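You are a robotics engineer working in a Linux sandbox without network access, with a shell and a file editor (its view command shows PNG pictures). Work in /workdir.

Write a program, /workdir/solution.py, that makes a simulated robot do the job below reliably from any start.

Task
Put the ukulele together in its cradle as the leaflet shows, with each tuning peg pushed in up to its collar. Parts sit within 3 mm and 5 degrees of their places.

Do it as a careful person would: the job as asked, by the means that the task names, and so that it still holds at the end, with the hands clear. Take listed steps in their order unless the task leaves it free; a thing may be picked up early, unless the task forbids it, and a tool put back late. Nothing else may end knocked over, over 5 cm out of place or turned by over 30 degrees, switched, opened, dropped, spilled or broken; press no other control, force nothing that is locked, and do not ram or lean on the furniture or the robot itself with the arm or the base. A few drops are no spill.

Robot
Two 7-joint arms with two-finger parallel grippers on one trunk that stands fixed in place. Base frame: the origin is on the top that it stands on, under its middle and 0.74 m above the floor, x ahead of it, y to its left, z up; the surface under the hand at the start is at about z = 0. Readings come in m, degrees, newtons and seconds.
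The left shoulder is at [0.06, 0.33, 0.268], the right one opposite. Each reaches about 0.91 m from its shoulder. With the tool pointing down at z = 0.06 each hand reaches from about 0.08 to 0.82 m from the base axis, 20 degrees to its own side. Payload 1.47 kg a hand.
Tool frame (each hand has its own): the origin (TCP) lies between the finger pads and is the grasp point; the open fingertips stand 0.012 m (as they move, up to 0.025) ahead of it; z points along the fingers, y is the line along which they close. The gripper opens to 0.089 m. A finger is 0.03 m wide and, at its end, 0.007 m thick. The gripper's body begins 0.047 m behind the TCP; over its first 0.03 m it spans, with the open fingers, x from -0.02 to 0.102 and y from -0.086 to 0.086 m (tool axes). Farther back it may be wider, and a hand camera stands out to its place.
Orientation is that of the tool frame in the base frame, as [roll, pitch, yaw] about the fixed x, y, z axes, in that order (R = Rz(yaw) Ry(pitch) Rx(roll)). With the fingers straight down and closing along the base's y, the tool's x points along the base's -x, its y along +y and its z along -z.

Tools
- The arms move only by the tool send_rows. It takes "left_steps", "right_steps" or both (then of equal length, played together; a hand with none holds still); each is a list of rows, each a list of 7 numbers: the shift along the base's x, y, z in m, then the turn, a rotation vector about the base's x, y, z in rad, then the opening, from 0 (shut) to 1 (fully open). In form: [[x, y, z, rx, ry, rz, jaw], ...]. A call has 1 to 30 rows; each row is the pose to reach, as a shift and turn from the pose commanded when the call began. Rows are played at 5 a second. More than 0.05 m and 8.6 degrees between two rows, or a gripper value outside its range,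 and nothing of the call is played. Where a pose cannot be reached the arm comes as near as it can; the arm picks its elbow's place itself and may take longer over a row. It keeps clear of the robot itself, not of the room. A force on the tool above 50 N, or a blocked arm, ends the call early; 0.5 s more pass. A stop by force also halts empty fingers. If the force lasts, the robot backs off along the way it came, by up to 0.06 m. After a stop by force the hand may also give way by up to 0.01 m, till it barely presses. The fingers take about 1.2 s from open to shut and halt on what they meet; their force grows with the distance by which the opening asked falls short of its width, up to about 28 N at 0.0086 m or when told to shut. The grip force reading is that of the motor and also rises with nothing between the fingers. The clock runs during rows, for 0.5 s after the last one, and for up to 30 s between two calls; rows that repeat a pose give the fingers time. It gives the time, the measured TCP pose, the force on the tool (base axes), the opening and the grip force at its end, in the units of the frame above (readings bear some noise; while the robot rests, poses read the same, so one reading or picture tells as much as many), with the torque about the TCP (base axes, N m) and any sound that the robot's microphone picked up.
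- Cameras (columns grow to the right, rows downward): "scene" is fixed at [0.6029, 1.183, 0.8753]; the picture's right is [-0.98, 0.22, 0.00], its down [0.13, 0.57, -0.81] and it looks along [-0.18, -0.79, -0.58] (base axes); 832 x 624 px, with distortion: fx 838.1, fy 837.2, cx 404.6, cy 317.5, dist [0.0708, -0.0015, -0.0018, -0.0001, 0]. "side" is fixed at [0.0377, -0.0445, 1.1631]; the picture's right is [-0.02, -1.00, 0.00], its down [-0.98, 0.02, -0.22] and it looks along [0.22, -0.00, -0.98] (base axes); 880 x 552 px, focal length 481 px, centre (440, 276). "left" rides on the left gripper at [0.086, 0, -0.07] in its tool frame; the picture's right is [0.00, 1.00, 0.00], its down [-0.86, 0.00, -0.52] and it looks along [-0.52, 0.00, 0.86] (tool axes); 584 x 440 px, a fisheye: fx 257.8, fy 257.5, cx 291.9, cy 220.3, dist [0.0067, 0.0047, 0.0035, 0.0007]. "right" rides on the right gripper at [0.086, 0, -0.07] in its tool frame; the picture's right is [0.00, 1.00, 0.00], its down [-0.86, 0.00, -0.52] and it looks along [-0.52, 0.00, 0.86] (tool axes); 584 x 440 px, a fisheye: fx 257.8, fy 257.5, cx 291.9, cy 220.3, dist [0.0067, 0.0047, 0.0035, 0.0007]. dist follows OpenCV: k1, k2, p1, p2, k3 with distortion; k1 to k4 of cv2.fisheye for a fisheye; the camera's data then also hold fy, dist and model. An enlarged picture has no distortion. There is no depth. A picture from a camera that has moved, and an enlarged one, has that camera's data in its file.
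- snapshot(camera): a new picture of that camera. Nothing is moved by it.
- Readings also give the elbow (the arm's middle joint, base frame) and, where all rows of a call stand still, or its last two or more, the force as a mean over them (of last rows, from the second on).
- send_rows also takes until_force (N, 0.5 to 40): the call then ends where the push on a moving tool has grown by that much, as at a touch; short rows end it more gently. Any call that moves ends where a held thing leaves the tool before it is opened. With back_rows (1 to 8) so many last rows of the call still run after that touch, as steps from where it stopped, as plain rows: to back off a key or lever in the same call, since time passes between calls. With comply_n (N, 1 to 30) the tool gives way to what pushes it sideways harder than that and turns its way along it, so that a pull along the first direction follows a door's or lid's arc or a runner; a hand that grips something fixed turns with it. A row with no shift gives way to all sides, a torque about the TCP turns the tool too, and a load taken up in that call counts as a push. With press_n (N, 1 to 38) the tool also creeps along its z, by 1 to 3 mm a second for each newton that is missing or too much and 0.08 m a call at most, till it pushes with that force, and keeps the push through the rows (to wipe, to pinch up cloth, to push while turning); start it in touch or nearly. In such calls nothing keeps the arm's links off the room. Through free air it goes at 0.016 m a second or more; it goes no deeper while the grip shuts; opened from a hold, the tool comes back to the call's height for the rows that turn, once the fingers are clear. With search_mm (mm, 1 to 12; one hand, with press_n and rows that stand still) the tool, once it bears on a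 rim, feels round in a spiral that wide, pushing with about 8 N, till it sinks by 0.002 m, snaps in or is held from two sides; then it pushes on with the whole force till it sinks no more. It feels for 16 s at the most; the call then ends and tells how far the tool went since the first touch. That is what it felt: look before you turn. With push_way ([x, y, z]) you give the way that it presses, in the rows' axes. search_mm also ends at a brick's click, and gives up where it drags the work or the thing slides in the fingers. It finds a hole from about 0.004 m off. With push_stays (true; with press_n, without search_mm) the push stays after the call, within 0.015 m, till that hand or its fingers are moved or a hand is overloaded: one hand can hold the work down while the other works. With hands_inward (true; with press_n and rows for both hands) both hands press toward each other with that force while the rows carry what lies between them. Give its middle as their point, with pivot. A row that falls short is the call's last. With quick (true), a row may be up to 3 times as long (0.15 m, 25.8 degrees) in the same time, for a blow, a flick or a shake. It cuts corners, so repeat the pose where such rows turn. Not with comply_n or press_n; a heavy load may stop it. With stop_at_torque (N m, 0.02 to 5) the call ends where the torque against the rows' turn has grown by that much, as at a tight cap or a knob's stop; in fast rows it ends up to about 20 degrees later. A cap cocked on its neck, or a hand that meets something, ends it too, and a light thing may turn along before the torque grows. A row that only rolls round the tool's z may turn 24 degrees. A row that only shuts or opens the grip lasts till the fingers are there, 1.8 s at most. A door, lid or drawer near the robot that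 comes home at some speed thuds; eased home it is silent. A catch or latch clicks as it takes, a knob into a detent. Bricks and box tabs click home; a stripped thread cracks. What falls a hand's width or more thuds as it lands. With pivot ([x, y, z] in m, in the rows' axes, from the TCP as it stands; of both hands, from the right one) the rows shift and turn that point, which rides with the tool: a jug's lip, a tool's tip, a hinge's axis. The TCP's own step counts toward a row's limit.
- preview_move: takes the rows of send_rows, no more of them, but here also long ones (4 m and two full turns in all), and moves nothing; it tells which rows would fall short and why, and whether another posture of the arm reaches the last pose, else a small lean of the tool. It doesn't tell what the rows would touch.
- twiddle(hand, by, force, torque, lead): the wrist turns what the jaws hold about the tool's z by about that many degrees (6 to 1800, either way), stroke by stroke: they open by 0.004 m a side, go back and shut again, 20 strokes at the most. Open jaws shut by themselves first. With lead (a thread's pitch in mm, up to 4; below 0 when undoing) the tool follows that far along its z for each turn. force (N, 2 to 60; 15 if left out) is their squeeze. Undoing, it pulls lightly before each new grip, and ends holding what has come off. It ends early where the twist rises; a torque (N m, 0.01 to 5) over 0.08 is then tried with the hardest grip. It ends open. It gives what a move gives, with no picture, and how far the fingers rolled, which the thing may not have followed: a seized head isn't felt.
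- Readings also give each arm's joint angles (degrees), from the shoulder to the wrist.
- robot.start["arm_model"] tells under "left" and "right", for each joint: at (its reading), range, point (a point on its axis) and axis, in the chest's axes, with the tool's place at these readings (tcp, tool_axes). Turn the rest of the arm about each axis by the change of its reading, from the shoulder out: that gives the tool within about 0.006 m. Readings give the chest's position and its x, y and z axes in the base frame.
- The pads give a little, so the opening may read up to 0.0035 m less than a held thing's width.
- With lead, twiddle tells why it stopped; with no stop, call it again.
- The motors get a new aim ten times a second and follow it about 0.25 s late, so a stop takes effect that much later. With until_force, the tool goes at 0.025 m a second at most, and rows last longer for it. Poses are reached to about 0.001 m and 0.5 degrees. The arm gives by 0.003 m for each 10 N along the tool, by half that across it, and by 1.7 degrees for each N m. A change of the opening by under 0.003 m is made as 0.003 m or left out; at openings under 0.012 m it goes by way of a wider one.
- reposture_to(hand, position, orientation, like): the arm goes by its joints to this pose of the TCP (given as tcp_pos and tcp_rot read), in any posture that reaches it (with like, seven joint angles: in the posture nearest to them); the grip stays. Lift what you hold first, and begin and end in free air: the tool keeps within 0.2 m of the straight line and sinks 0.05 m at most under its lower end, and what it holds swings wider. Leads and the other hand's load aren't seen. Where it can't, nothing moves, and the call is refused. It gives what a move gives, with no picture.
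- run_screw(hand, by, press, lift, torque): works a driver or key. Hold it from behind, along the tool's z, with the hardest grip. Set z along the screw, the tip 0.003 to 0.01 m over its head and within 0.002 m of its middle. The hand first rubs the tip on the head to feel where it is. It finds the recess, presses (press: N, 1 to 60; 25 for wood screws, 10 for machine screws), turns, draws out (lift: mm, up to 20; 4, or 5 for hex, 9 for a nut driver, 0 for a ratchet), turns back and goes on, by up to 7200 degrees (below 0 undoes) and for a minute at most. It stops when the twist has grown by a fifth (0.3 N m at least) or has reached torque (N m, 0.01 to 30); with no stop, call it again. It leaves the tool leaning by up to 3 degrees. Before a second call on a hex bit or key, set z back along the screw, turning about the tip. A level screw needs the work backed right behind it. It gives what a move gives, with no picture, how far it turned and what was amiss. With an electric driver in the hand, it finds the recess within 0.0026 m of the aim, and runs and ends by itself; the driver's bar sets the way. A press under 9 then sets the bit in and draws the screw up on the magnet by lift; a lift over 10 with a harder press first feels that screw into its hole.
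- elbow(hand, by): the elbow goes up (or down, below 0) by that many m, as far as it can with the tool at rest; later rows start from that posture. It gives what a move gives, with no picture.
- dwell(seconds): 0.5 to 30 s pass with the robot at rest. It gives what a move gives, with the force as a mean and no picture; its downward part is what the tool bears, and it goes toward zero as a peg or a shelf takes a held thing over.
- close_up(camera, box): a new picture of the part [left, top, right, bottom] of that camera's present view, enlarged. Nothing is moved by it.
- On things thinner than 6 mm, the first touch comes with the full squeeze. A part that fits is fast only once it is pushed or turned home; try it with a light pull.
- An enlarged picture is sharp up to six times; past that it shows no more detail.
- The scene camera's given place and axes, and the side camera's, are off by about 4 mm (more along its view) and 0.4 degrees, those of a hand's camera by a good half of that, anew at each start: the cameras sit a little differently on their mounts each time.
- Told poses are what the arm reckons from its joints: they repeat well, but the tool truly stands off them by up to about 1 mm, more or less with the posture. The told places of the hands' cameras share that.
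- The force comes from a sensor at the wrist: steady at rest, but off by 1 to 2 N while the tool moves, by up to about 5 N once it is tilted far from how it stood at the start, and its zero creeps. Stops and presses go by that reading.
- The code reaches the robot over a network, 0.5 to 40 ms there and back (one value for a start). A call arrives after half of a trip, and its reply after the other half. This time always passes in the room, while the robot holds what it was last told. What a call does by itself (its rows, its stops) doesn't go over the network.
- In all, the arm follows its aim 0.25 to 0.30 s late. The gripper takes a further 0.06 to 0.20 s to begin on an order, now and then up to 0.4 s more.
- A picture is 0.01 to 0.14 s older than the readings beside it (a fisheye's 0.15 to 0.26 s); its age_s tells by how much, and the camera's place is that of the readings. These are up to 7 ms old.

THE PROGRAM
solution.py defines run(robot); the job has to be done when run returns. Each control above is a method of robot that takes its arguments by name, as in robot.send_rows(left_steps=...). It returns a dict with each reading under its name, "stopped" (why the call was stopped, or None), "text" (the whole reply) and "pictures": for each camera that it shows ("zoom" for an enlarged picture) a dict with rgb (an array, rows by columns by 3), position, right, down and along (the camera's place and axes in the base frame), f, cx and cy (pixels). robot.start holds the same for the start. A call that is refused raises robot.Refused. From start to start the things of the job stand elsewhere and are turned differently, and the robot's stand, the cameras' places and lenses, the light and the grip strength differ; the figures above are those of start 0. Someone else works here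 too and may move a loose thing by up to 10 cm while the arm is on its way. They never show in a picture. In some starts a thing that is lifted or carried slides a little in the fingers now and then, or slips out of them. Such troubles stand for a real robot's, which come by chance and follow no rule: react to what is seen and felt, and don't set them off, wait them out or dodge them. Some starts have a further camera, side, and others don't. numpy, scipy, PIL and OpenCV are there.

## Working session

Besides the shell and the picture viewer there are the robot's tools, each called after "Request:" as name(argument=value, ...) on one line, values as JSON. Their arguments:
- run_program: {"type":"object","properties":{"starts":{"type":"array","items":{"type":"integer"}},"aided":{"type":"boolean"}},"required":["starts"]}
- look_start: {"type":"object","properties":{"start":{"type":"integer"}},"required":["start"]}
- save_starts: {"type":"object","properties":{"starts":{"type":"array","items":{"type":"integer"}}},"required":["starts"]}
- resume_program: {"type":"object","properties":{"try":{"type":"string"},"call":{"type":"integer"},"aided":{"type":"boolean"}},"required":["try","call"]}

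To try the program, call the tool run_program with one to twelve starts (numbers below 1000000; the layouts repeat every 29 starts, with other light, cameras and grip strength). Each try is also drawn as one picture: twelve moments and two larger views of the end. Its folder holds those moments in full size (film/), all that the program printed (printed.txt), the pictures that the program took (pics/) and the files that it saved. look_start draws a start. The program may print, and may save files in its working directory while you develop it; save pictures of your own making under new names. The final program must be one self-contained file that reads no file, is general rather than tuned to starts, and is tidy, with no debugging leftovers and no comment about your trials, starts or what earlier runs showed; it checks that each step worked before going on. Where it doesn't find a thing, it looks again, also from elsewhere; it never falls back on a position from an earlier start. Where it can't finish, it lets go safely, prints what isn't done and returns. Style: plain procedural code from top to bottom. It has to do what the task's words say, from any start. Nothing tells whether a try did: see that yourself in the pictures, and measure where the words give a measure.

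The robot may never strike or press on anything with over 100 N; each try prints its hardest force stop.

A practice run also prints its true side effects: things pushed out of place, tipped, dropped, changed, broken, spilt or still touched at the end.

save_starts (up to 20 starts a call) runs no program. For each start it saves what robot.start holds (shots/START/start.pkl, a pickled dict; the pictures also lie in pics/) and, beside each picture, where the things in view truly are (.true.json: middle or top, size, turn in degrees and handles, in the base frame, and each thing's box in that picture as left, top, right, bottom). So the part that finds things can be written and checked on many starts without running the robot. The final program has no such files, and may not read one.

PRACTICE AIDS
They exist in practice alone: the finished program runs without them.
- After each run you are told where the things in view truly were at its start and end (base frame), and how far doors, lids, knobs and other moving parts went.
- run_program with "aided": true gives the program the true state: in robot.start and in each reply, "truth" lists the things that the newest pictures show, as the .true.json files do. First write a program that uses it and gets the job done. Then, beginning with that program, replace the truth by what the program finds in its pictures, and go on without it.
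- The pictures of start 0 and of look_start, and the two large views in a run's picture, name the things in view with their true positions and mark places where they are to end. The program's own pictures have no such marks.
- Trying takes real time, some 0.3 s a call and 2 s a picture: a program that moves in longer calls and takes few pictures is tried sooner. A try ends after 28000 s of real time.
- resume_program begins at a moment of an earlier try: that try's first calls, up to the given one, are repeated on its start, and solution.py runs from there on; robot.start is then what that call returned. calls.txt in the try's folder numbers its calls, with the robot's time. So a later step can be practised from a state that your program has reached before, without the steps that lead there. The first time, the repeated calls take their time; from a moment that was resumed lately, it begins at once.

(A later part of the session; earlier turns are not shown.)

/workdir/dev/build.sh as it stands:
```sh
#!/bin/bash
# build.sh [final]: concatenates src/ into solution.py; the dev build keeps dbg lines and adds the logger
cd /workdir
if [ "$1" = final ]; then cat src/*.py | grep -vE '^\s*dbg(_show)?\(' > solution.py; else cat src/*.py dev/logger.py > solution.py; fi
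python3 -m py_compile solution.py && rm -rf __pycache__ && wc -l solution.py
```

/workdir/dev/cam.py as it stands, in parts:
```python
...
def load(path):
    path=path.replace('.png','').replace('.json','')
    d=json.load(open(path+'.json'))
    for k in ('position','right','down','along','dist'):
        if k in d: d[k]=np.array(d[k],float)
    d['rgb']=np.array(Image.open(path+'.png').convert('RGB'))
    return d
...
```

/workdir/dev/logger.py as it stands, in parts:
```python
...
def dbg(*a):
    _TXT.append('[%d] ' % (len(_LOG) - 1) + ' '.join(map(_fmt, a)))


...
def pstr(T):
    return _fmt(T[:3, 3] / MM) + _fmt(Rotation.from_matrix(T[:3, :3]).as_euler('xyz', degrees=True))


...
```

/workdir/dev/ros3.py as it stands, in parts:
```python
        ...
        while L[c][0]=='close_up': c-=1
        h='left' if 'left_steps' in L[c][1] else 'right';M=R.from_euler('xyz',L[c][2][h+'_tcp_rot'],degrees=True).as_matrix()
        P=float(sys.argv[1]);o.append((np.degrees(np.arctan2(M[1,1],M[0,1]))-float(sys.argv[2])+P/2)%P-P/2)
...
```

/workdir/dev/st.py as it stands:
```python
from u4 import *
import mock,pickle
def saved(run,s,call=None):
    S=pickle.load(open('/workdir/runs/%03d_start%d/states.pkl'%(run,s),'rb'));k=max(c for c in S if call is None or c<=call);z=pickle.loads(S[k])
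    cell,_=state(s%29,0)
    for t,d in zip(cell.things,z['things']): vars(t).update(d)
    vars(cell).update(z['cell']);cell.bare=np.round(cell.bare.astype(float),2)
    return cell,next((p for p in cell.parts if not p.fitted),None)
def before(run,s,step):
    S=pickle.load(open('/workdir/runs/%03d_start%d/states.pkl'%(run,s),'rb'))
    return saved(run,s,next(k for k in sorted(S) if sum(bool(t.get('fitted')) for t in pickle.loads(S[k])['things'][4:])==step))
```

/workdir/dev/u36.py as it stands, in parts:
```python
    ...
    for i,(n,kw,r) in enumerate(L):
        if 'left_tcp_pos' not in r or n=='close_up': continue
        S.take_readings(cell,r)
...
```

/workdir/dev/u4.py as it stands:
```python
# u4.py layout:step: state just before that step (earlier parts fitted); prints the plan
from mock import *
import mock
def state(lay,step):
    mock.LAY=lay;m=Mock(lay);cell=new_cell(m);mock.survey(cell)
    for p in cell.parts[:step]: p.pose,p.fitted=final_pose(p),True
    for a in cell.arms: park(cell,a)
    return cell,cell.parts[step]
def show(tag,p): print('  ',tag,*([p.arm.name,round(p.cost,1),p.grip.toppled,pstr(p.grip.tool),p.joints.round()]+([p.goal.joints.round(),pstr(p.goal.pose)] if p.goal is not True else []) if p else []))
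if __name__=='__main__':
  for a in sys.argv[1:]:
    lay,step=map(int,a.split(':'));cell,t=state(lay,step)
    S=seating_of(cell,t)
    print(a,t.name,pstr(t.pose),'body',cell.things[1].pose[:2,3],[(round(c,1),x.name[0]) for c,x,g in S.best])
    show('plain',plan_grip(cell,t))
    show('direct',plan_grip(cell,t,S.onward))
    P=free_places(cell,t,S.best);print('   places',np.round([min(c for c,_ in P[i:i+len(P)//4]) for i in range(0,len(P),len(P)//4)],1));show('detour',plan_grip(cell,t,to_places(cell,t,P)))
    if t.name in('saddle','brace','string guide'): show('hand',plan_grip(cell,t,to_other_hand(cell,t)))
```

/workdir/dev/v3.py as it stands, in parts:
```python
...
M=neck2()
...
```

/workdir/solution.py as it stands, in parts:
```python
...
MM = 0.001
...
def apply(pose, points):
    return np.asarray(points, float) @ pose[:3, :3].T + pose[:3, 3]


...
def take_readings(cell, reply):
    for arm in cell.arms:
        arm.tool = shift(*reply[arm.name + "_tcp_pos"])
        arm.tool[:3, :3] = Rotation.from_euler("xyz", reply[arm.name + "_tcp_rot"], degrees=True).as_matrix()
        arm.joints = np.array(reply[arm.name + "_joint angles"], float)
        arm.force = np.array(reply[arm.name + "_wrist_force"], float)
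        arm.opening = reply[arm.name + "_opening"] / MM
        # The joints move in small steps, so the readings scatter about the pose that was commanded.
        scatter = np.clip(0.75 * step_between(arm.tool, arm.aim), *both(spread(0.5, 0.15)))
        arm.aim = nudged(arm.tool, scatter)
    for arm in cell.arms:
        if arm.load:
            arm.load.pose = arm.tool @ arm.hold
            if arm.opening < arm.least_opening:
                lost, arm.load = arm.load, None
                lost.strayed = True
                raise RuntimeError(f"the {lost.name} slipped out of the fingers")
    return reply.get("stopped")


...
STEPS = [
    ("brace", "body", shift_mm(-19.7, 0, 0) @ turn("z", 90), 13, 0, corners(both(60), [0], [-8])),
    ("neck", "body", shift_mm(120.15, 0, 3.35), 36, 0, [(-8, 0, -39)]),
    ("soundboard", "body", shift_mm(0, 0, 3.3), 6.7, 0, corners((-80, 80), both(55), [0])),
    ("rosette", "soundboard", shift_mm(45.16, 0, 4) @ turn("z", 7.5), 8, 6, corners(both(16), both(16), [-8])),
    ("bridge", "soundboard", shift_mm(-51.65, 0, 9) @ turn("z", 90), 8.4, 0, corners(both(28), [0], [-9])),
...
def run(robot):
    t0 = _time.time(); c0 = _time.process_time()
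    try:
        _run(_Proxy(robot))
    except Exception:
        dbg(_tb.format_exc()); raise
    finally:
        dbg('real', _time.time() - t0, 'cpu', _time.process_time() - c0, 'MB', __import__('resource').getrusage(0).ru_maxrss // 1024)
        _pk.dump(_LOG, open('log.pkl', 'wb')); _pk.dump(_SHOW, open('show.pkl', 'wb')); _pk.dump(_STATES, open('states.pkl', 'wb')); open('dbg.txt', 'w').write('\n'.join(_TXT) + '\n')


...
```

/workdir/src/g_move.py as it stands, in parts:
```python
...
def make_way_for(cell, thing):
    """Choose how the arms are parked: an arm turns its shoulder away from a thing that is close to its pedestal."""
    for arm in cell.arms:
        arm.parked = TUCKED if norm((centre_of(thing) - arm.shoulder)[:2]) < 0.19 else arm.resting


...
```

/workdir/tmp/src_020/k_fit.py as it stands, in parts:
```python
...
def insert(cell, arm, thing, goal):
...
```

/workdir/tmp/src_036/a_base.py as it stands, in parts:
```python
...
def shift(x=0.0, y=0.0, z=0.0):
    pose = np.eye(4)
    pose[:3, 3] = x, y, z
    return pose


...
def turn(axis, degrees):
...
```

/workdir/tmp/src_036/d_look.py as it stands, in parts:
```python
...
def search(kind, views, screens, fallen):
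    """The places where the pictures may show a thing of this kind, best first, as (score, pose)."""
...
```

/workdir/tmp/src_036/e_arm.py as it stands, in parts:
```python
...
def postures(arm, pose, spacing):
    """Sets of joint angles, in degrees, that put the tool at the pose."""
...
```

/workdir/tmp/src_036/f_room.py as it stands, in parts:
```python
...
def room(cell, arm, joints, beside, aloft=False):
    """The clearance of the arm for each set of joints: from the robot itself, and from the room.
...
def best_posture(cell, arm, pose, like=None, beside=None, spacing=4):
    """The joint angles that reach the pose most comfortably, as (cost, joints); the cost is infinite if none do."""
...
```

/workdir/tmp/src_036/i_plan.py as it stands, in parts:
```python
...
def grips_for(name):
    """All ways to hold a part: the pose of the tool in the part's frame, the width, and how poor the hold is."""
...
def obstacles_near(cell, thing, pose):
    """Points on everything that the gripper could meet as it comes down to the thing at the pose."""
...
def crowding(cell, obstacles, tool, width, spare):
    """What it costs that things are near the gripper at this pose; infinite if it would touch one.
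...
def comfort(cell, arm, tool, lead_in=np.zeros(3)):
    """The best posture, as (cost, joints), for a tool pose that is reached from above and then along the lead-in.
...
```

```bash
cd /workdir/dev; ./build.sh; grep -vE "sight|resting" ../runs/038_start305/dbg.txt | cut -c1-230 | tail -24; python3 show.py 36 300:221r; ls -t ../tmp/*.png ../tmp/*.jpg 2>/dev/null | head -2; grep -n "def sheet" -A10 t7.py | tail -4
```

```text
2583 solution.py
[69] plan rosette right detour 16.03 0.7 57.8 66.8 [-5.26 0.0 16.12][180.0 30.0 180.0] [129.0 58.0 -95.0 171.0 52.0 76.0 -52.0]
[71] SAYS right hand would fall short: row 1, 2 (row 1: the arm would meet the robot's body; short by 0.007 m and 0.0 degrees; no clear posture reaches the last pose from here; it 
[71] TROUBLE the right arm would not get to the rosette @ act/install/install/fetch/pick_up/grasp/close_on/shut_on
[76] ways [0.07 0.05 0.03 0.0 0.0 0.07 0.26 0.91 1.18 1.69 2.48 2.84 2.92 2.85 2.46 1.75 1.21 0.9 0.3 0.12 0.07 0.07 0.07 0.07]
[76] drag rosette left 5.18 [19.88 34.71 0.0] [186.4 -324.94 39.93][180.0 25.0 0.2]
[82] SAYS stopped in row 18 (left hand): touch
[84] dragged [-0.1 -0.5 -1.2] [206.6 -290.9 38.4][179.9 25.1 0.2]
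[98] still there? 0.13 [11.18 1.26]
[98] found rosette [(0.84, [168.0, -329.0, 6.0])]
[98] plan rosette left detour 12.01 0.7 57.8 66.8 [5.26 -0.0 16.12][180.0 30.0 -0.0] [70.0 61.0 3.0 58.0 27.0 71.0 64.0]
[107] locate rosette 0.75 [167.94 -329.33 11.38][0.01 -0.01 3.46] moved [0.59 1.07]
[107] plan rosette left detour 9.27 0.85 57.8 66.8 [9.85 -0.0 14.44][180.0 15.0 -0.0] [73.0 56.0 4.0 66.0 13.0 62.0 72.0]
[109] SAYS every row is in reach
[113] grasped 57.6 57.8 [0.0 -0.2 -0.3]
[115] held 0.9 [-0.8 0.47 0.63 -1.54 14.75 0.26]
[123] plan rosette left True 6.41 0.85 57.8 66.8 [-0.19 0.0 17.03][180.0 15.0 180.0] [-15.0 13.0 7.0 140.0 -0.0 28.0 0.0]
[134] locate rosette 0.92 [480.93 379.67 11.32][-0.01 -0.06 7.34] moved [0.72 14.96]
[134] plan rosette left True 4.82 0.0 57.8 66.8 [0.0 0.0 15.24][180.0 0.0 180.0] [-5.0 14.0 -2.0 139.0 1.0 28.0 0.0]
[136] SAYS every row is in reach
[140] grasped 56.8 57.8 [-0.3 -0.4 0.0]
[142] held 0.92 [-0.46 0.6 0.16 0.26 -0.12 -0.01]
[189] centred 29 [0.53 0.17 6.11 -0.08 -0.12 0.01]
[193] RESULT rosette -0.4 [0.26 -0.48 -0.45 0.02 0.17 -0.15]
[198] real 337.05 cpu 81.42 MB 549
../tmp/a.png
../tmp/g178.png
```

```bash
cd /workdir/dev; cat > u38.py <<'E'
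from st import *
cell,part=saved(36,305,385)
make_way_for(cell,part)
ob=obstacles_near(cell,part,part.pose);arm=cell.arms[0]
G=[g for g in grips_for('rosette') if not g.toppled and g.tool[0,3]>0.004 and g.tool[0,0]<0 and g.cost<1]
for g in G:
  print(pstr(g.tool),round(g.cost,2))
  for h in (-15,-10,-5,0,5,10,15):
    tool=shift(*part.pose[:3,3])@turn('z',h)@g.tool
    near=min(crowding(cell,ob,tool,g.width+4,s-2)+k for s,k in((4.5,0),(2,1)))
    c,j=best_posture(cell,arm,tool);c2=comfort(cell,arm,tool)[0]
    J=postures(arm,tool,4);r=room(cell,arm,J,cell.arms[1].parked) if len(J) else None
    print('   ',h,round(near,2),round(c,2),round(c2,2),len(J),None if r is None else np.round(r.min(axis=0).max()*1e3),None if j is None else j.round().tolist())
E
python3 u38.py | cut -c1-200 | head -50
```

```text
[4.55, 0.0, 13.96][180.0, -15.0, 180.0] 0.0
    -15 inf inf inf 16 -51.0 [50.0, 81.0, 70.0, 51.0, -55.0, 83.0, -100.0]
    -10 inf inf inf 17 -53.0 [46.0, 86.0, 81.0, 54.0, -66.0, 86.0, -92.0]
    -5 inf inf inf 17 -54.0 [45.0, 81.0, 72.0, 57.0, -57.0, 79.0, -88.0]
    0 inf inf inf 17 -55.0 [42.0, 87.0, 83.0, 60.0, -69.0, 83.0, -80.0]
    5 inf inf inf 16 -54.0 [41.0, 81.0, 74.0, 63.0, -60.0, 76.0, -76.0]
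    10 inf inf inf 18 -53.0 [39.0, 88.0, 85.0, 65.0, -72.0, 80.0, -68.0]
    15 inf inf inf 17 -51.0 [38.0, 82.0, 76.0, 68.0, -63.0, 73.0, -64.0]
[8.57, 0.0, 11.84][180.0, -30.0, 180.0] 0.0
    -15 inf inf inf 0 None None
    -10 inf inf inf 0 None None
    -5 inf inf inf 9 -25.0 [50.0, 86.0, 72.0, 40.0, -44.0, 86.0, -100.0]
    0 inf inf inf 15 -25.0 [44.0, 97.0, 100.0, 48.0, -72.0, 91.0, -88.0]
    5 inf inf inf 16 -24.0 [40.0, 90.0, 83.0, 56.0, -56.0, 80.0, -84.0]
    10 inf inf inf 17 -24.0 [36.0, 95.0, 91.0, 61.0, -65.0, 80.0, -76.0]
    15 inf inf inf 20 -23.0 [34.0, 102.0, 101.0, 66.0, -78.0, 83.0, -68.0]
[12.02, 0.0, 9.02][180.0, -45.0, 180.0] 0.0
    -15 inf inf inf 0 None None
    -10 inf inf inf 0 None None
    -5 inf inf inf 0 None None
    0 inf inf inf 0 None None
    5 inf 2.34 2.75 12 7.0 [64.0, 73.0, 5.0, 43.0, 37.0, 83.0, -120.0]
    10 inf 2.38 2.78 16 7.0 [63.0, 67.0, 6.0, 55.0, 39.0, 75.0, -120.0]
    15 inf 2.41 2.85 19 7.0 [43.0, 70.0, 42.0, 65.0, 5.0, 61.0, -104.0]
[12.77, 0.0, 9.77][180.0, -45.0, 180.0] 0.12
    -15 inf inf inf 0 None None
    -10 inf inf inf 0 None None
    -5 inf inf inf 0 None None
    0 inf inf inf 0 None None
    5 inf 2.26 2.67 12 8.0 [64.0, 73.0, 5.0, 43.0, 38.0, 83.0, -120.0]
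    10 inf 2.3 2.7 16 8.0 [63.0, 67.0, 6.0, 55.0, 39.0, 75.0, -120.0]
    15 inf 2.32 2.77 19 8.0 [43.0, 70.0, 42.0, 65.0, 5.0, 61.0, -104.0]
[9.08, 0.0, 12.73][180.0, -30.0, 180.0] 0.15
    -15 inf inf inf 0 None None
    -10 inf inf inf 0 None None
    -5 inf inf inf 9 -24.0 [50.0, 86.0, 72.0, 40.0, -44.0, 86.0, -100.0]
    0 inf inf inf 15 -24.0 [44.0, 98.0, 100.0, 47.0, -73.0, 92.0, -88.0]
    5 inf inf inf 16 -24.0 [40.0, 90.0, 84.0, 56.0, -56.0, 80.0, -84.0]
    10 inf inf inf 17 -23.0 [36.0, 95.0, 91.0, 61.0, -65.0, 80.0, -76.0]
    15 inf inf inf 20 -22.0 [34.0, 102.0, 101.0, 66.0, -78.0, 83.0, -68.0]
[4.78, 0.0, 14.85][180.0, -15.0, 180.0] 0.2
    -15 inf inf inf 17 -51.0 [50.0, 81.0, 70.0, 51.0, -55.0, 83.0, -100.0]
    -10 inf inf inf 18 -53.0 [46.0, 86.0, 81.0, 54.0, -66.0, 86.0, -92.0]
    -5 inf inf inf 17 -54.0 [45.0, 81.0, 72.0, 57.0, -57.0, 79.0, -88.0]
    0 inf inf inf 17 -55.0 [42.0, 87.0, 83.0, 60.0, -69.0, 83.0, -80.0]
    5 inf inf inf 16 -54.0 [41.0, 81.0, 74.0, 63.0, -60.0, 76.0, -76.0]
    10 inf inf inf 18 -52.0 [39.0, 88.0, 85.0, 65.0, -72.0, 80.0, -68.0]
    15 inf inf inf 17 -50.0 [38.0, 82.0, 76.0, 68.0, -63.0, 73.0, -64.0]
[5.0, 0.0, 15.24][180.0, 0.0, 180.0] 0.25
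    -15 inf inf inf 18 -68.0 [46.0, 77.0, 70.0, 66.0, -69.0, 78.0, -88.0]
```

View /workdir/tmp/a.png

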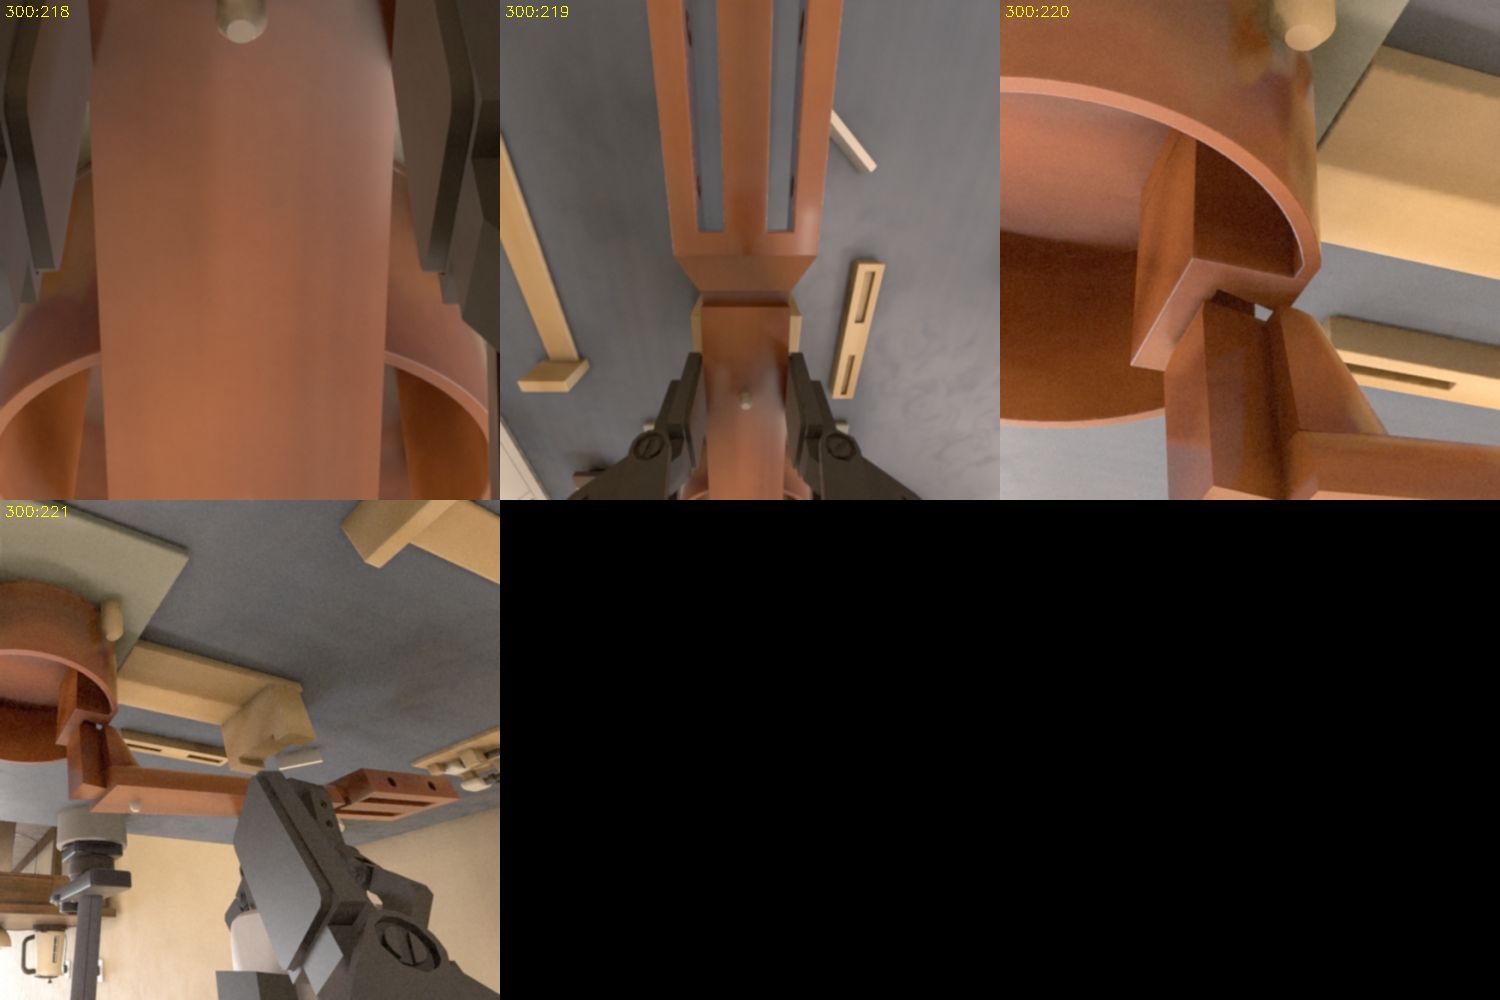

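```bash
cd /workdir/dev; python3 - <<'E'
import glob,re
for d in sorted(glob.glob('/workdir/runs/03[2-6]*/dbg.txt')):
    L=open(d).read().split('\n');out=[]
    for i,l in enumerate(L):
        if ' of 36 ' in l:
            s=next((x for x in L[i+1:i+4] if ' seen ' in x),'')
            m=re.search(r'seen (\S+) \[(\S+) (\S+)',s);f=re.search(r'fed (\S+) of 36 \[(\S+) (\S+)',l)
            out.append('%.0f>%s'%(float(f.group(1)),'%.0f'%float(m.group(1)) if m else '-')+('(%s,%s)'%f.groups()[1:] if m and float(m.group(1))>34 else ''))
    print(d.split('/')[-2][:3]+':'+d.split('start')[1][:3],' '.join(out))
E
sed -n '/^def lower_in/,/^def [a-k,m-z]/p' ../src/k_fit.py; grep -n "^def " ../src/k_fit.py | tr '\n' ' '
```

```text
032:235 32>32 -0>-0
032:239 31>31 0>-0
032:242 
032:243 31>41(0.38,0.3) 32>33 -0>-0
032:249 32>32 0>-0
032:250 32>31 -0>-1
032:251 32>32 -0>-1
032:253 31>41(-0.12,0.21) 32>32 -0>-0
033:242 30>40(-0.56,-0.53) 32>32 -1>-0
033:255 31>32 -1>-0
033:256 32>32 -1>-0
033:260 31>32 -0>-0
033:261 31>31 -0>-0
033:262 31>31 -1>-0
033:267 32>33 -0>-0
033:269 31>32 -0>-0
034:256 32>33 -1>-0
034:269 31>31 -0>-0
034:270 32>32 -0>-0
034:271 31>40(0.07,0.44) 32>40(0.89,0.22) 32>40(0.75,0.41) 32>40(0.48,0.24) 32>33 -1>-0
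034:275 31>31 -0>-0
034:277 32>32 -1>-0
034:283 31>32 0>-0
034:291 32>32 -0>-0
035:249 32>32 0>-0
035:256 31>32 0>-0
035:260 32>32 -0>-0
035:261 31>31 0>-0
035:262 32>32 -1>-0
035:269 32>32 -1>-0
035:271 31>41(0.97,0.19) 32>41(-0.38,-0.07) 32>32 0>-0
035:277 32>32 -1>-1
036:300 31>41(0.19,0.55) 32>40(-0.35,0.0) 31>41(0.54,-0.56) 32>40(0.48,0.5) 32>41(-0.33,0.37) 31>41(0.31,0.09) 31>40(0.35,-0.12) 32>40(-0.39,-0.21) 32>32 -1>-0
036:301 31>32 -1>-0
036:302 32>31 -1>-0
036:303 32>32 -1>-1
036:304 32>32 -0>-0
036:305 31>40(0.43,-0.23) 31>32 -0>-0
036:306 32>32 -0>-0
036:307 32>32 -1>-0
def lower_in(cell, arms, thing):
    """Lower the held part into its seat; where it catches, feel about, and failing that lift it and aim anew."""
    arm = arms[0]
    for trial in range(5):
        for out in 12, 4:
            move(cell, arm, tool_at(arm, thing.depth + out), 5)
            sight_seat(cell, arms, thing)
        glide(cell, arm, tool_at(arm, thing.depth + 2), 1)
        for out, enough in (thing.depth - 4.5, thing.depth - 2.3), (-3, SEATED):
            glide(cell, arm, tool_at(arm, out), 0.7, until_force=3 + trial)
            dbg("fed", still_out(thing), "of", thing.depth, step_between(nearest_seat(thing), thing.pose) / spread(1, 1))
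            if still_out(thing) > enough:
                feel_about(cell, arm, 1.2 + 0.3 * trial)
                dbg("felt", still_out(thing), arm.force)
            sight_seat(cell, arms, thing)
            dbg("seen", still_out(thing), step_between(nearest_seat(thing), thing.pose) / spread(1, 1))
            if still_out(thing) > enough:
                break
        else:
            return
        glide(cell, arm, shift_mm(z=thing.depth + 6 - still_out(thing)) @ arm.aim, 2)
    raise RuntimeError(f"the {thing.name} does not go in")


def centre_over(cell, arms, thing):
11:def nearest_seat(thing, pose=None): 17:def still_out(thing): 22:def off_line(thing): 27:def started(thing): 33:def at_hole(thing): 38:def in_slot(thing): 44:def is_home(thing): 48:def tool_at(arm, out): 53:def note_pose(cell, thing, pose): 61:def follow_neck(cell, peg, views): 72:def measure_joint(cell, thing, views, guess=None): 100:def sight_seat(cell, arms, thing): 113:def examine(cell, parts): 127:def bring_to_seat(cell, arm): 135:def with_watcher(cell, arm, thing, posture): 145:def feel_about(cell, arm, radius): 152:def lower_in(cell, arms, thing): 176:def centre_over(cell, arms, thing): 196:def square_up(cell, guide, place): 214:def straighten(cell, guide): 225:def stances(flat): 242:def stance(cell, arm, faces, beside, obstacles): 261:def stand_back(cell, arms): 270:def stand_against(cell, arm, peg, faces, beside): 286:def far_faces(cell, peg): 295:def squeeze(cell, arms, peg, distance, most, post=None): 332:def start_peg(cell, arms, peg): 353:def press_home(cell, arms, peg): 
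```

```bash
cd /workdir/dev; python3 - <<'E'
import glob,re
for d in sorted(glob.glob('/workdir/runs/0[23]*/dbg.txt')):
    if int(d.split('/')[-2][:3])<26: continue
    L=open(d).read().split('\n');out=[];g=''
    for i,l in enumerate(L):
        if 'plan neck' in l and 'True' in l:
            m=re.search(r'plan neck (\w+).*?\[(\S+) .*?\]\[\S+ (\S+) (\S+)\]',l);g=m.group(1)[0]+m.group(2)[:3]+'/'+m.group(3).split('.')[0]+('A' if abs(float(m.group(4)))<90 else 'B')
        if ' of 36 ' in l:
            s=next((x for x in L[i+1:i+4] if ' seen ' in x),'')
            m=re.search(r'seen (\S+) \[(\S+) (\S+)',s);f=re.search(r'fed (\S+) of 36 \[(\S+) (\S+)',l)
            if m and float(f.group(1))>20: out.append(g+(' X' if float(m.group(1))>34 else ' ok')+'(%.1f,%.1f>%.1f,%.1f)'%tuple(map(float,f.groups()[1:]+m.groups()[1:])));g=''
    if out and ('X' in ' '.join(out) or 'A' in out[0]): print(d.split('/')[-2][:3]+':'+d.split('start')[1][:3],int(re.search(r'start(\d+)',d).group(1))%29,' '.join(out))
    elif out: print(out[0].split()[0],end=' ')
E
sed -n 45,151p ../src/k_fit.py; grep -n "def neck_model" -A22 ../src/c_parts*.py | cut -d- -f3-
```

```text
026:175 1 l130/0A ok(0.0,0.4>0.2,-0.0)
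026:178 4 l130/0A ok(0.1,-0.4>-0.1,-0.4)
026:179 5 l130/0A X(0.2,-0.4>0.1,-0.8)  X(0.7,0.4>0.3,0.1)  ok(0.1,-0.2>0.0,-0.2)
026:180 6 l130/0A ok(0.5,-0.1>0.4,-0.2)
026:190 16 l130/0A ok(-0.6,-0.2>-0.4,-0.2)
026:194 20 l130/0A ok(-0.2,0.0>-0.1,0.0)
026:196 22 l130/0A ok(-0.0,-0.2>-0.1,-0.3)
026:201 27 l130/0A ok(0.3,0.4>0.6,-0.1)
027:204 1 l130/0A ok(0.2,-0.0>0.2,-0.1)
027:209 6 l130/0A ok(0.1,-0.3>0.0,-0.2)
027:211 8 l130/0A ok(-0.6,-0.2>-0.3,-0.5)
027:217 14 l130/0A ok(0.1,0.4>-0.1,0.1)
027:223 20 l130/0A ok(0.5,-0.1>0.4,-0.5)
027:225 22 l130/0A ok(0.0,-0.1>-0.3,-0.2)
027:230 27 l130/0A ok(-0.1,-0.5>0.2,-0.7)
030:208 5 l130/0A ok(0.1,-0.1>0.1,-0.3)
032:235 3 l130/0A ok(-0.0,-0.2>0.4,-0.3)
032:239 7 l130/0A ok(-0.2,-0.1>-0.2,-0.2)
032:243 11 l130/0A X(0.4,0.3>0.1,0.0)  ok(-0.4,-0.2>-0.3,-0.3)
032:249 17 l130/0A ok(0.0,-0.3>0.1,-0.2)
032:250 18 l130/0A ok(-0.6,0.1>-0.7,-0.2)
032:251 19 l130/0A ok(-0.5,-0.3>-0.1,-0.6)
032:253 21 l130/0A X(-0.1,0.2>-0.0,-0.1)  ok(-0.1,-0.3>-0.2,-0.1)
033:242 10 r125/0B X(-0.6,-0.5>-0.1,-0.9)  ok(0.0,0.1>-0.2,-0.2)
033:255 23 l130/0A ok(0.4,0.2>0.6,0.0)
033:256 24 l130/0A ok(-0.5,0.0>-0.3,-0.1)
033:260 28 l130/0A ok(-0.1,-0.2>-0.1,-0.2)
033:261 0 l130/0A ok(0.6,0.1>0.4,-0.2)
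033:262 1 l130/0A ok(-0.1,0.2>-0.2,0.1)
033:267 6 l130/0A ok(0.0,-0.3>0.1,-0.7)
033:269 8 l130/0A ok(-0.4,-0.1>-0.4,-0.2)
034:256 24 l130/0A ok(-0.2,0.1>-0.2,-0.4)
034:269 8 l130/0A ok(0.2,0.2>0.5,0.1)
034:270 9 l130/0A ok(0.0,-0.1>0.0,-0.4)
034:271 10 r130/0A X(0.1,0.4>0.0,0.0)  X(0.9,0.2>0.7,-0.2)  X(0.8,0.4>0.2,-0.2)  X(0.5,0.2>0.4,-0.2)  ok(-0.4,-0.3>-0.5,-1.1)
034:275 14 l130/0A ok(0.1,0.1>-0.0,-0.1)
034:277 16 l130/0A ok(-0.5,0.2>0.3,-0.3)
034:283 22 l130/0A ok(0.5,-0.2>0.5,-0.2)
034:291 1 l130/0A ok(0.4,-0.3>-0.0,-0.2)
035:249 17 l130/0A ok(-0.4,-0.1>-0.2,-0.0)
035:256 24 l130/0A ok(-0.3,-0.1>-0.4,-0.1)
035:260 28 l130/0A ok(-0.3,-0.2>-0.2,-0.3)
035:261 0 l130/0A ok(-0.0,-0.0>-0.2,-0.2)
035:262 1 l130/0A ok(-0.4,-0.0>-0.3,-0.0)
035:269 8 l130/0A ok(-0.5,0.1>-0.4,0.1)
035:271 10 r130/0A X(1.0,0.2>0.4,-0.2)  X(-0.4,-0.1>-0.1,-0.3)  ok(0.4,-0.0>0.6,-0.4)
035:277 16 l130/0A ok(0.7,-0.5>0.5,-0.1)
036:300 10 r130/0A X(0.2,0.6>0.1,0.1)  X(-0.3,0.0>-0.2,-0.2)  X(0.5,-0.6>0.4,-0.9)  X(0.5,0.5>0.5,0.2)  X(-0.3,0.4>-0.1,0.1) r130/0B X(0.3,0.1>0.3,-0.3)  X(0.3,-0.1>-0.3,-0.6)  X(-0.4,-0.2>-0.5,-0.5)  ok(-0.1,-0.2>0.1,-0.4)
036:301 11 l130/0A ok(-0.1,0.4>-0.3,0.0)
036:302 12 l130/0A ok(-0.7,-0.2>-0.4,-0.3)
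036:303 13 l130/0A ok(-0.3,-0.1>0.2,-0.2)
036:304 14 l130/0A ok(-0.2,-0.1>-0.3,-0.4)
036:305 15 l130/0A X(0.4,-0.2>-0.2,-0.5)  ok(-0.0,-0.1>-0.1,-0.0)
036:306 16 l130/0A ok(0.0,-0.4>-0.1,-0.2)
036:307 17 l130/0A ok(-0.2,0.1>-0.1,-0.1)
    return started(thing) and still_out(thing) < SEATED and not (in_slot(thing) and off_line(thing) > SEATED)


def tool_at(arm, out):
    """The pose of the tool that holds its load in line with the seat, so many mm out of it."""
    return shift(*-way_in(arm.load) * out * MM) @ nearest_seat(arm.load, arm.goal.pose) @ inv(arm.hold)


def note_pose(cell, thing, pose):
    """Give a thing a new pose; the parts fitted to it go along."""
    for part in cell.things:
        if part.host is thing and part.fitted:
            note_pose(cell, part, pose @ inv(thing.pose) @ part.pose)
    thing.pose = pose


def follow_neck(cell, peg, views):
    """Measure the neck at a peg's hole. It swings in the cradle, and one edge of its slots is much like the next."""
    neck, screens = peg.host, screens_for(cell, peg.host, peg)
    poses = [neck.pose] + [neck.host.home @ turn("z", swing) @ neck.seat for swing in np.linspace(*both(1.5), 7)]
    best = best_fit([guess_of(neck.kind.model, pose, LOOSE_HOST, pose @ peg.seat) for pose in poses], views, screens)
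    dbg("neck", best.score, step_between(final_pose(peg), best.pose @ peg.seat) / spread(1, 1))
    if best.score < FAINT:
        raise RuntimeError("the headstock cannot be made out")
    note_pose(cell, neck, best.pose)


def measure_joint(cell, thing, views, guess=None):
    """Measure a part and what it goes into in the same views; gives the part's edge score.

    A host that was seen well before the part hid it keeps its place, unless another one fits clearly better.
    """
    if thing.name == "peg":
        follow_neck(cell, thing, views)
    host, joint = thing.host, shift(*apply(nearest_seat(thing), thing.joints).mean(axis=0))
    guess = guess or guess_of(thing.kind.model, thing.pose, spread(2.5, 3))
    screens, options = screens_for(cell, thing, host), []
    for handicap, doubt in [(0, KNOWN_HOST)] * thing.host_known + [(0.08, LOOSE_HOST)]:
        seen_host, seen_part = refit([guess_of(host.kind.model, host.pose, doubt, joint), guess], views, screens)
        options.append((handicap - max(seen_host.score, SURE - 0.1), seen_host, seen_part))
        if seen_host.score > 0.7:
            break
    _, seen_host, seen_part = cheapest(options)
    dbg("sight", len(views), (*[each[1].score for each in options], seen_part.score), "host", step_between(joint, seen_host.pose @ inv(host.pose) @ joint) / spread(1, 1), "part", step_between(thing.pose, seen_part.pose) / spread(1, 1))
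    dbg_show("host", views, seen_host.model, seen_host.pose, screens)
    dbg_show("part", views, seen_part.model, seen_part.pose, screens)
    if seen_host.score > FAINT:
        note_pose(cell, host, seen_host.pose)
    if seen_host.score > SURE and thing.name != "peg":
        thing.host_known = True
    if seen_part.score > FAINT:
        thing.pose = seen_part.pose
    return seen_part.score


def sight_seat(cell, arms, thing):
    """Measure a part at its seat, from the working hand and the watching one."""
    arm, seat = arms[0], nearest_seat(thing)
    around = (thing.joints[:, None] + np.array(corners(both(30), both(30), [0])) * MM).reshape(-1, 3)
    close = np.vstack([apply(thing.pose, around), apply(seat, around)])
    whole = np.vstack([close, apply(thing.pose, thing.kind.hull)])
    subjects = [close, whole] if thing.name == "neck" else [whole]
    views = [picture(cell, each, points) for each in arms for points in subjects]
    if measure_joint(cell, thing, views, arm.load and guess_in_hand(arm)) < FAINT:
        raise RuntimeError(f"the {thing.name} cannot be made out at its seat")
    arm.hold = inv(arm.tool) @ thing.pose


def examine(cell, parts):
    """Look at some parts that ought to be at their seats from all round, and note which of them are home."""
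    views = circle_over(cell, cell.arms, np.vstack([apply(part.pose, part.kind.hull) + 0.015 * np.array(corner)
                                                    for part in parts for corner in corners(both(1), both(1), [0])]))
    for part in parts:
        if part.name in SLIDING:
            slid = [guess_of(part.kind.model, part.pose @ shift_mm(x), spread(1.5, 1)) for x in range(-15, 16, 3)]
            part.pose = best_fit(slid, views, screens_for(cell, part)).pose
        part.host_known = False
        part.strayed = measure_joint(cell, part, views) < FAINT + 0.1
        part.fitted = not part.strayed and is_home(part)
        dbg("examined", part.name, part.fitted, still_out(part), step_between(np.eye(4), inv(nearest_seat(part)) @ part.pose) / spread(1, 1))


def bring_to_seat(cell, arm):
    """Carry the load to its seat, which is measured from the side first, since the load may hide it."""
    thing = arm.load
    step_aside(cell, arm, tool_at(arm, thing.depth + 8), arm.goal.joints)
    sight_seat(cell, [arm], thing)
    move(cell, arm, raised(arm, tool_at(arm, thing.depth + 8)))


def with_watcher(cell, arm, thing, posture):
    """The working hand, and the other one if it could be brought to watch the seat."""
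    points = thing.kind.model.point
    near = apply(nearest_seat(thing), thinned(points[cdist(points, thing.joints).min(axis=1) < 0.03], 0.005))
    watcher = other_arm(cell, arm)
    make_way_for(cell, thing)
    park(cell, watcher)
    return [arm, watcher] if watch(cell, watcher, near - way_in(thing) * (thing.depth + 4) * MM, posture) else [arm]


def feel_about(cell, arm, radius):
    """Slide the load round in a spiral under a light push, so that it finds its way down."""
    turns = np.linspace(0, 6 * np.pi, 27)
    spiral = np.c_[np.cos(turns), np.sin(turns)] * np.linspace(0.3, radius, 27)[:, None] * MM
    send(cell, arm, np.pad(spiral, ((0, 3), (0, 4))), press_n=3, push_way=[0, 0, -1])


../src/c_parts.py:65:def neck_model():
    pieces = [solid(corners([0], both(7.76), (-39.3, -3.4)) + corners([-16], both(13.1), (-39.3, -3.4))),
              solid(corners([0], both(22), (-9.4, 0)) + corners([172.3], both(18), (-9.4, 0)), False),
              solid(corners([179.1], both(17.8), (-16.2, 0)) + corners([191.4], both(28.05), (-24.5, -6.3)), False),
              line([(0, -22, 0), (172.3, -18, 0), (172.3, 18, 0), (0, 22, 0)]),
              line([(191.4, -28.05, -6.3), (179.1, -17.8, 0), (179.1, 17.8, 0), (191.4, 28.05, -6.3)], closed=False),
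              block((191.4, 289), both(28.05), (-24.5, -6.3)), pin(20.64, 0, 5.8), pin(128.35, 0, 5.8),
              solid(corners((0, 179), both(17.5), [-9]) + corners((0, 179), both(9), [-22]), False),
              block((0.2, 22), both(14), (-43, -9), False)]
    for side in both(1):
        slot = (200, 277), (8.1 * side, 17.9 * side)
        pieces += [line(rectangle(*slot, -6.3)), line(rectangle(*slot, -24.5), -UP)]
        pieces += [line(circle(3.9, (x, 28.05 * side, -14.5), axis=1), (0, side, 0)) for x in (216.4, 261.2)]
    return model_of(pieces, 1.5)


def fretboard_model():
    pieces = [solid(corners([-101.2], both(22.76), (-5.4, 0)) + corners([101], both(17.94), (-5.4, 0)))]
    pieces += [*hole(3.5, -50.67, 5.4), *hole(3.5, 57.64, 5.4)]
    for fret, side in itertools.product(range(1, 15), both(1)):
        x = 101.06 - 345.26 * (1 - 2 ** (-fret / 12)) + 0.84 * side
        pieces.append(line(corners([x], both(18.7 - 0.022 * x), [0.6]), closed=False, light=side))
    return model_of(pieces, 2)
```

```bash
cd /workdir/dev; cat > u39.py <<'E'
import pickle,glob,re,sys
sys.path.insert(0,'/workdir')
from solution import *
seat=STEPS[1][2];rows=[]
for d in sorted(glob.glob('/workdir/runs/0[23]*/dbg.txt')):
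    if int(d.split('/')[-2][:3])<26: continue
    try: L=pickle.load(open(d.replace('dbg.txt','log.pkl'),'rb'));SH=pickle.load(open(d.replace('dbg.txt','show.pkl'),'rb'))
    except Exception: continue
    T=open(d).read().split('\n')
    for i,l in enumerate(T):
        f=re.search(r'\[(\d+)\] fed (\S+) of 36',l)
        if not f or float(f.group(2))<20: continue
        c=int(f.group(1));s=next((x for x in T[i+1:i+4] if ' seen ' in x),None)
        if not s: continue
        caught=float(s.split()[2])>34
        P=[e for e in SH if e[0]<c and e[1]=='part'][-1];H=[e for e in SH if e[0]<c and e[1]=='host'][-1]
        hand='left' if 'left_steps' in L[c][1] else 'right'
        def tool(k):
            r=[x[2] for x in L[:k+1] if 'left_tcp_pos' in x[2]][-1];M=shift(*r[hand+'_tcp_pos']);M[:3,:3]=Rotation.from_euler('xyz',r[hand+'_tcp_rot'],degrees=True).as_matrix();return M
        hold=inv(tool(P[0]))@P[4];S=H[4]@seat
        o=[apply(inv(S)@tool(k)@hold,np.array([0,0,-.043]))/MM+[0,0,43] for k in(P[0],c-1,c)]
        rows.append((o[1][0],caught,d.split('/')[-2],hand,np.round(o[0],1).tolist(),np.round(o[1],1).tolist(),np.round(o[2],1).tolist()))
for r in sorted(rows): print('X ' if r[1] else 'ok',r[2][:3],r[2][9:],r[3][0],*r[4:])
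E
python3 u39.py | sed 's/, / /g'
```

```text
X  036 300 r [-0.5 -0.4 41.0] [-0.9 0.0 39.6] [-0.5 -0.0 31.2]
X  026 179 l [-0.4 -0.8 40.1] [-0.6 -0.4 39.3] [0.3 0.3 31.1]
ok 034 270 l [-0.1 0.6 40.4] [-0.6 -0.5 38.3] [0.0 0.0 32.1]
X  035 271 r [-0.1 -0.7 40.6] [-0.6 -0.4 39.2] [-0.1 1.1 30.9]
X  036 300 r [-0.1 -0.2 39.9] [-0.5 -0.2 39.0] [0.2 -0.5 31.9]
X  036 300 r [-0.2 -0.6 39.9] [-0.4 -0.7 38.6] [-0.0 -0.5 31.7]
X  034 271 r [0.1 -0.1 39.8] [-0.4 0.4 39.2] [-0.6 0.8 32.4]
X  026 179 l [-0.5 -0.1 40.1] [-0.4 -0.2 38.1] [-0.6 0.9 32.4]
X  034 271 r [-0.0 -0.5 40.2] [-0.4 -0.5 38.6] [-0.3 0.8 32.0]
ok 035 271 r [0.1 -0.5 40.8] [-0.3 0.3 37.4] [-0.0 0.3 31.5]
ok 036 307 l [-0.2 -0.4 40.4] [-0.3 -0.2 38.4] [-0.1 -0.3 32.0]
ok 034 271 r [0.2 0.4 39.5] [-0.3 -1.2 37.6] [0.2 -0.6 32.1]
X  036 305 l [-0.4 0.3 40.1] [-0.2 -0.4 39.0] [0.4 0.4 31.4]
X  034 271 r [-0.3 -0.5 40.7] [-0.2 0.2 37.9] [-0.4 0.1 31.4]
X  036 300 r [-0.1 0.1 40.5] [-0.2 0.4 38.0] [-0.5 0.4 31.8]
ok 034 256 l [-0.3 -0.1 40.0] [-0.2 1.3 38.1] [-0.2 -0.2 32.0]
X  036 300 r [-0.4 -0.1 39.8] [-0.2 -1.1 38.9] [-0.6 -0.5 31.9]
X  032 253 l [-0.4 -0.0 40.3] [-0.2 0.1 38.6] [-0.1 -0.1 31.0]
ok 026 180 l [-0.2 0.2 40.4] [-0.1 0.2 38.5] [0.1 0.5 31.7]
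X  034 271 r [-0.1 0.3 39.8] [-0.1 0.3 38.7] [-0.4 0.5 32.4]
ok 026 179 l [0.1 -0.0 40.0] [-0.1 0.2 37.9] [0.1 0.1 32.0]
ok 026 175 l [-0.3 0.0 40.5] [-0.1 0.1 38.5] [-0.4 0.1 30.8]
ok 036 304 l [-0.2 0.4 40.1] [-0.1 -0.5 38.8] [0.1 -0.2 32.1]
ok 036 300 r [0.3 -0.2 40.3] [-0.1 0.0 38.1] [0.3 -0.4 31.6]
ok 032 243 l [-0.2 -0.2 40.2] [-0.1 -0.3 38.5] [0.0 -0.3 32.1]
ok 034 275 l [-0.3 -0.1 40.9] [-0.1 -0.0 38.1] [0.0 0.1 31.1]
ok 032 249 l [-0.1 -0.0 40.4] [-0.1 0.2 38.4] [0.3 0.2 31.8]
ok 032 251 l [0.2 0.7 40.1] [-0.1 -0.4 38.7] [0.2 -0.3 31.7]
ok 027 211 l [-0.1 -0.1 40.2] [-0.1 -0.2 38.6] [0.6 -0.6 30.2]
ok 027 230 l [0.5 -0.3 40.3] [-0.1 -0.2 38.5] [0.7 -0.1 31.1]
X  032 243 l [-0.7 0.5 39.9] [-0.0 0.3 37.4] [-0.2 0.2 31.2]
ok 034 269 l [-0.0 0.1 39.5] [-0.0 0.2 38.3] [-0.2 0.1 31.5]
ok 027 225 l [-0.1 -0.8 40.3] [-0.0 0.9 38.5] [0.1 0.1 31.4]
X  036 300 r [-0.2 -0.3 39.7] [-0.0 0.2 37.7] [0.3 0.3 31.5]
ok 033 255 l [0.1 -0.4 41.0] [0.0 -0.1 37.4] [-0.1 0.2 31.4]
ok 034 291 l [0.1 -0.2 40.5] [0.0 -0.2 38.5] [0.3 0.4 32.0]
ok 035 262 l [0.1 -0.9 40.0] [0.0 -0.3 38.0] [0.1 -0.3 31.7]
ok 027 204 l [0.1 -0.0 40.4] [0.0 0.5 38.0] [0.1 0.4 31.6]
ok 026 201 l [-0.1 0.2 40.3] [0.0 0.2 37.9] [-0.4 0.3 31.5]
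X  036 300 r [0.1 -0.0 40.6] [0.0 0.4 38.2] [0.0 0.4 30.6]
ok 035 249 l [0.0 0.2 39.5] [0.0 -0.1 38.4] [0.1 -0.3 31.6]
ok 036 302 l [0.3 1.2 39.7] [0.1 0.0 37.9] [0.2 -0.7 31.5]
ok 033 261 l [-0.2 0.7 41.1] [0.1 0.8 38.2] [0.0 0.7 30.7]
ok 027 217 l [0.1 -0.5 39.7] [0.1 0.3 37.8] [-0.2 0.2 31.2]
ok 033 256 l [-0.2 -0.0 40.8] [0.1 -0.2 37.9] [-0.1 -0.5 31.9]
X  035 271 r [-0.0 0.3 39.7] [0.1 -0.9 38.1] [-0.1 -0.6 32.1]
ok 036 301 l [0.1 1.7 39.9] [0.1 0.0 38.0] [-0.2 0.1 31.4]
ok 036 303 l [0.0 0.5 40.7] [0.1 -0.4 38.8] [0.0 -0.3 31.8]
ok 030 208 l [0.2 0.4 41.4] [0.1 0.4 37.7] [0.2 0.3 31.8]
ok 027 223 l [0.3 0.1 40.1] [0.1 -0.0 37.7] [0.1 0.6 31.3]
ok 033 260 l [-0.2 -0.3 39.9] [0.1 -0.4 37.8] [0.3 -0.1 31.5]
ok 032 239 l [0.3 -0.0 40.4] [0.2 0.8 37.3] [0.1 -0.2 31.2]
ok 033 242 r [0.3 -0.3 39.9] [0.2 -0.2 38.0] [-0.1 0.2 31.9]
ok 035 261 l [0.1 0.9 40.0] [0.2 -0.2 37.8] [0.1 0.1 31.4]
ok 026 178 l [-0.2 -0.7 40.3] [0.2 -0.4 38.3] [0.4 0.3 32.2]
ok 032 235 l [-0.1 0.8 40.0] [0.2 -0.2 37.9] [0.2 -0.0 31.6]
ok 035 256 l [-0.0 -0.7 39.9] [0.2 -0.4 38.0] [0.1 -0.3 31.5]
ok 036 306 l [0.6 0.9 40.3] [0.2 -0.2 37.7] [0.4 -0.2 32.0]
ok 034 283 l [-0.3 -0.4 40.6] [0.2 -0.4 38.0] [0.4 0.6 31.5]
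ok 026 190 l [0.1 0.4 39.9] [0.2 0.6 37.7] [0.2 -0.6 31.0]
ok 032 250 l [0.2 0.3 40.2] [0.2 0.2 38.3] [-0.2 -0.5 31.5]
ok 035 277 l [0.2 0.4 40.0] [0.3 0.5 38.5] [0.5 0.8 31.7]
ok 033 262 l [0.1 0.1 39.5] [0.3 0.2 37.6] [-0.0 -0.0 31.0]
ok 035 269 l [-0.1 -0.8 40.1] [0.3 0.4 38.2] [-0.1 -0.5 31.9]
ok 035 260 l [0.0 0.7 40.5] [0.3 0.8 38.1] [0.1 -0.3 31.8]
X  033 242 r [-0.2 -0.1 40.5] [0.4 -1.0 37.8] [0.8 -0.7 30.5]
ok 036 305 l [0.2 -0.1 40.8] [0.4 -0.1 36.9] [0.3 -0.0 31.2]
ok 026 196 l [0.1 -0.1 40.4] [0.4 -0.1 38.4] [0.1 -0.1 32.0]
ok 026 194 l [0.2 -0.3 40.2] [0.5 -0.3 38.5] [0.0 -0.3 31.8]
ok 032 253 l [-0.2 -0.1 40.0] [0.5 0.0 38.2] [0.3 0.0 31.6]
ok 027 209 l [-0.1 -0.3 40.9] [0.5 -0.0 37.4] [0.5 0.1 31.3]
ok 033 269 l [0.4 0.4 40.4] [0.5 -0.5 37.2] [0.4 -0.4 31.0]
ok 033 267 l [-0.4 -0.2 40.1] [0.6 -0.6 38.2] [0.3 -0.1 31.8]
ok 034 277 l [0.4 -0.4 39.7] [0.7 -0.5 37.5] [-0.4 -0.4 31.9]
X  036 300 r [-0.3 0.5 39.9] [0.7 0.1 37.5] [0.6 0.4 31.3]
```

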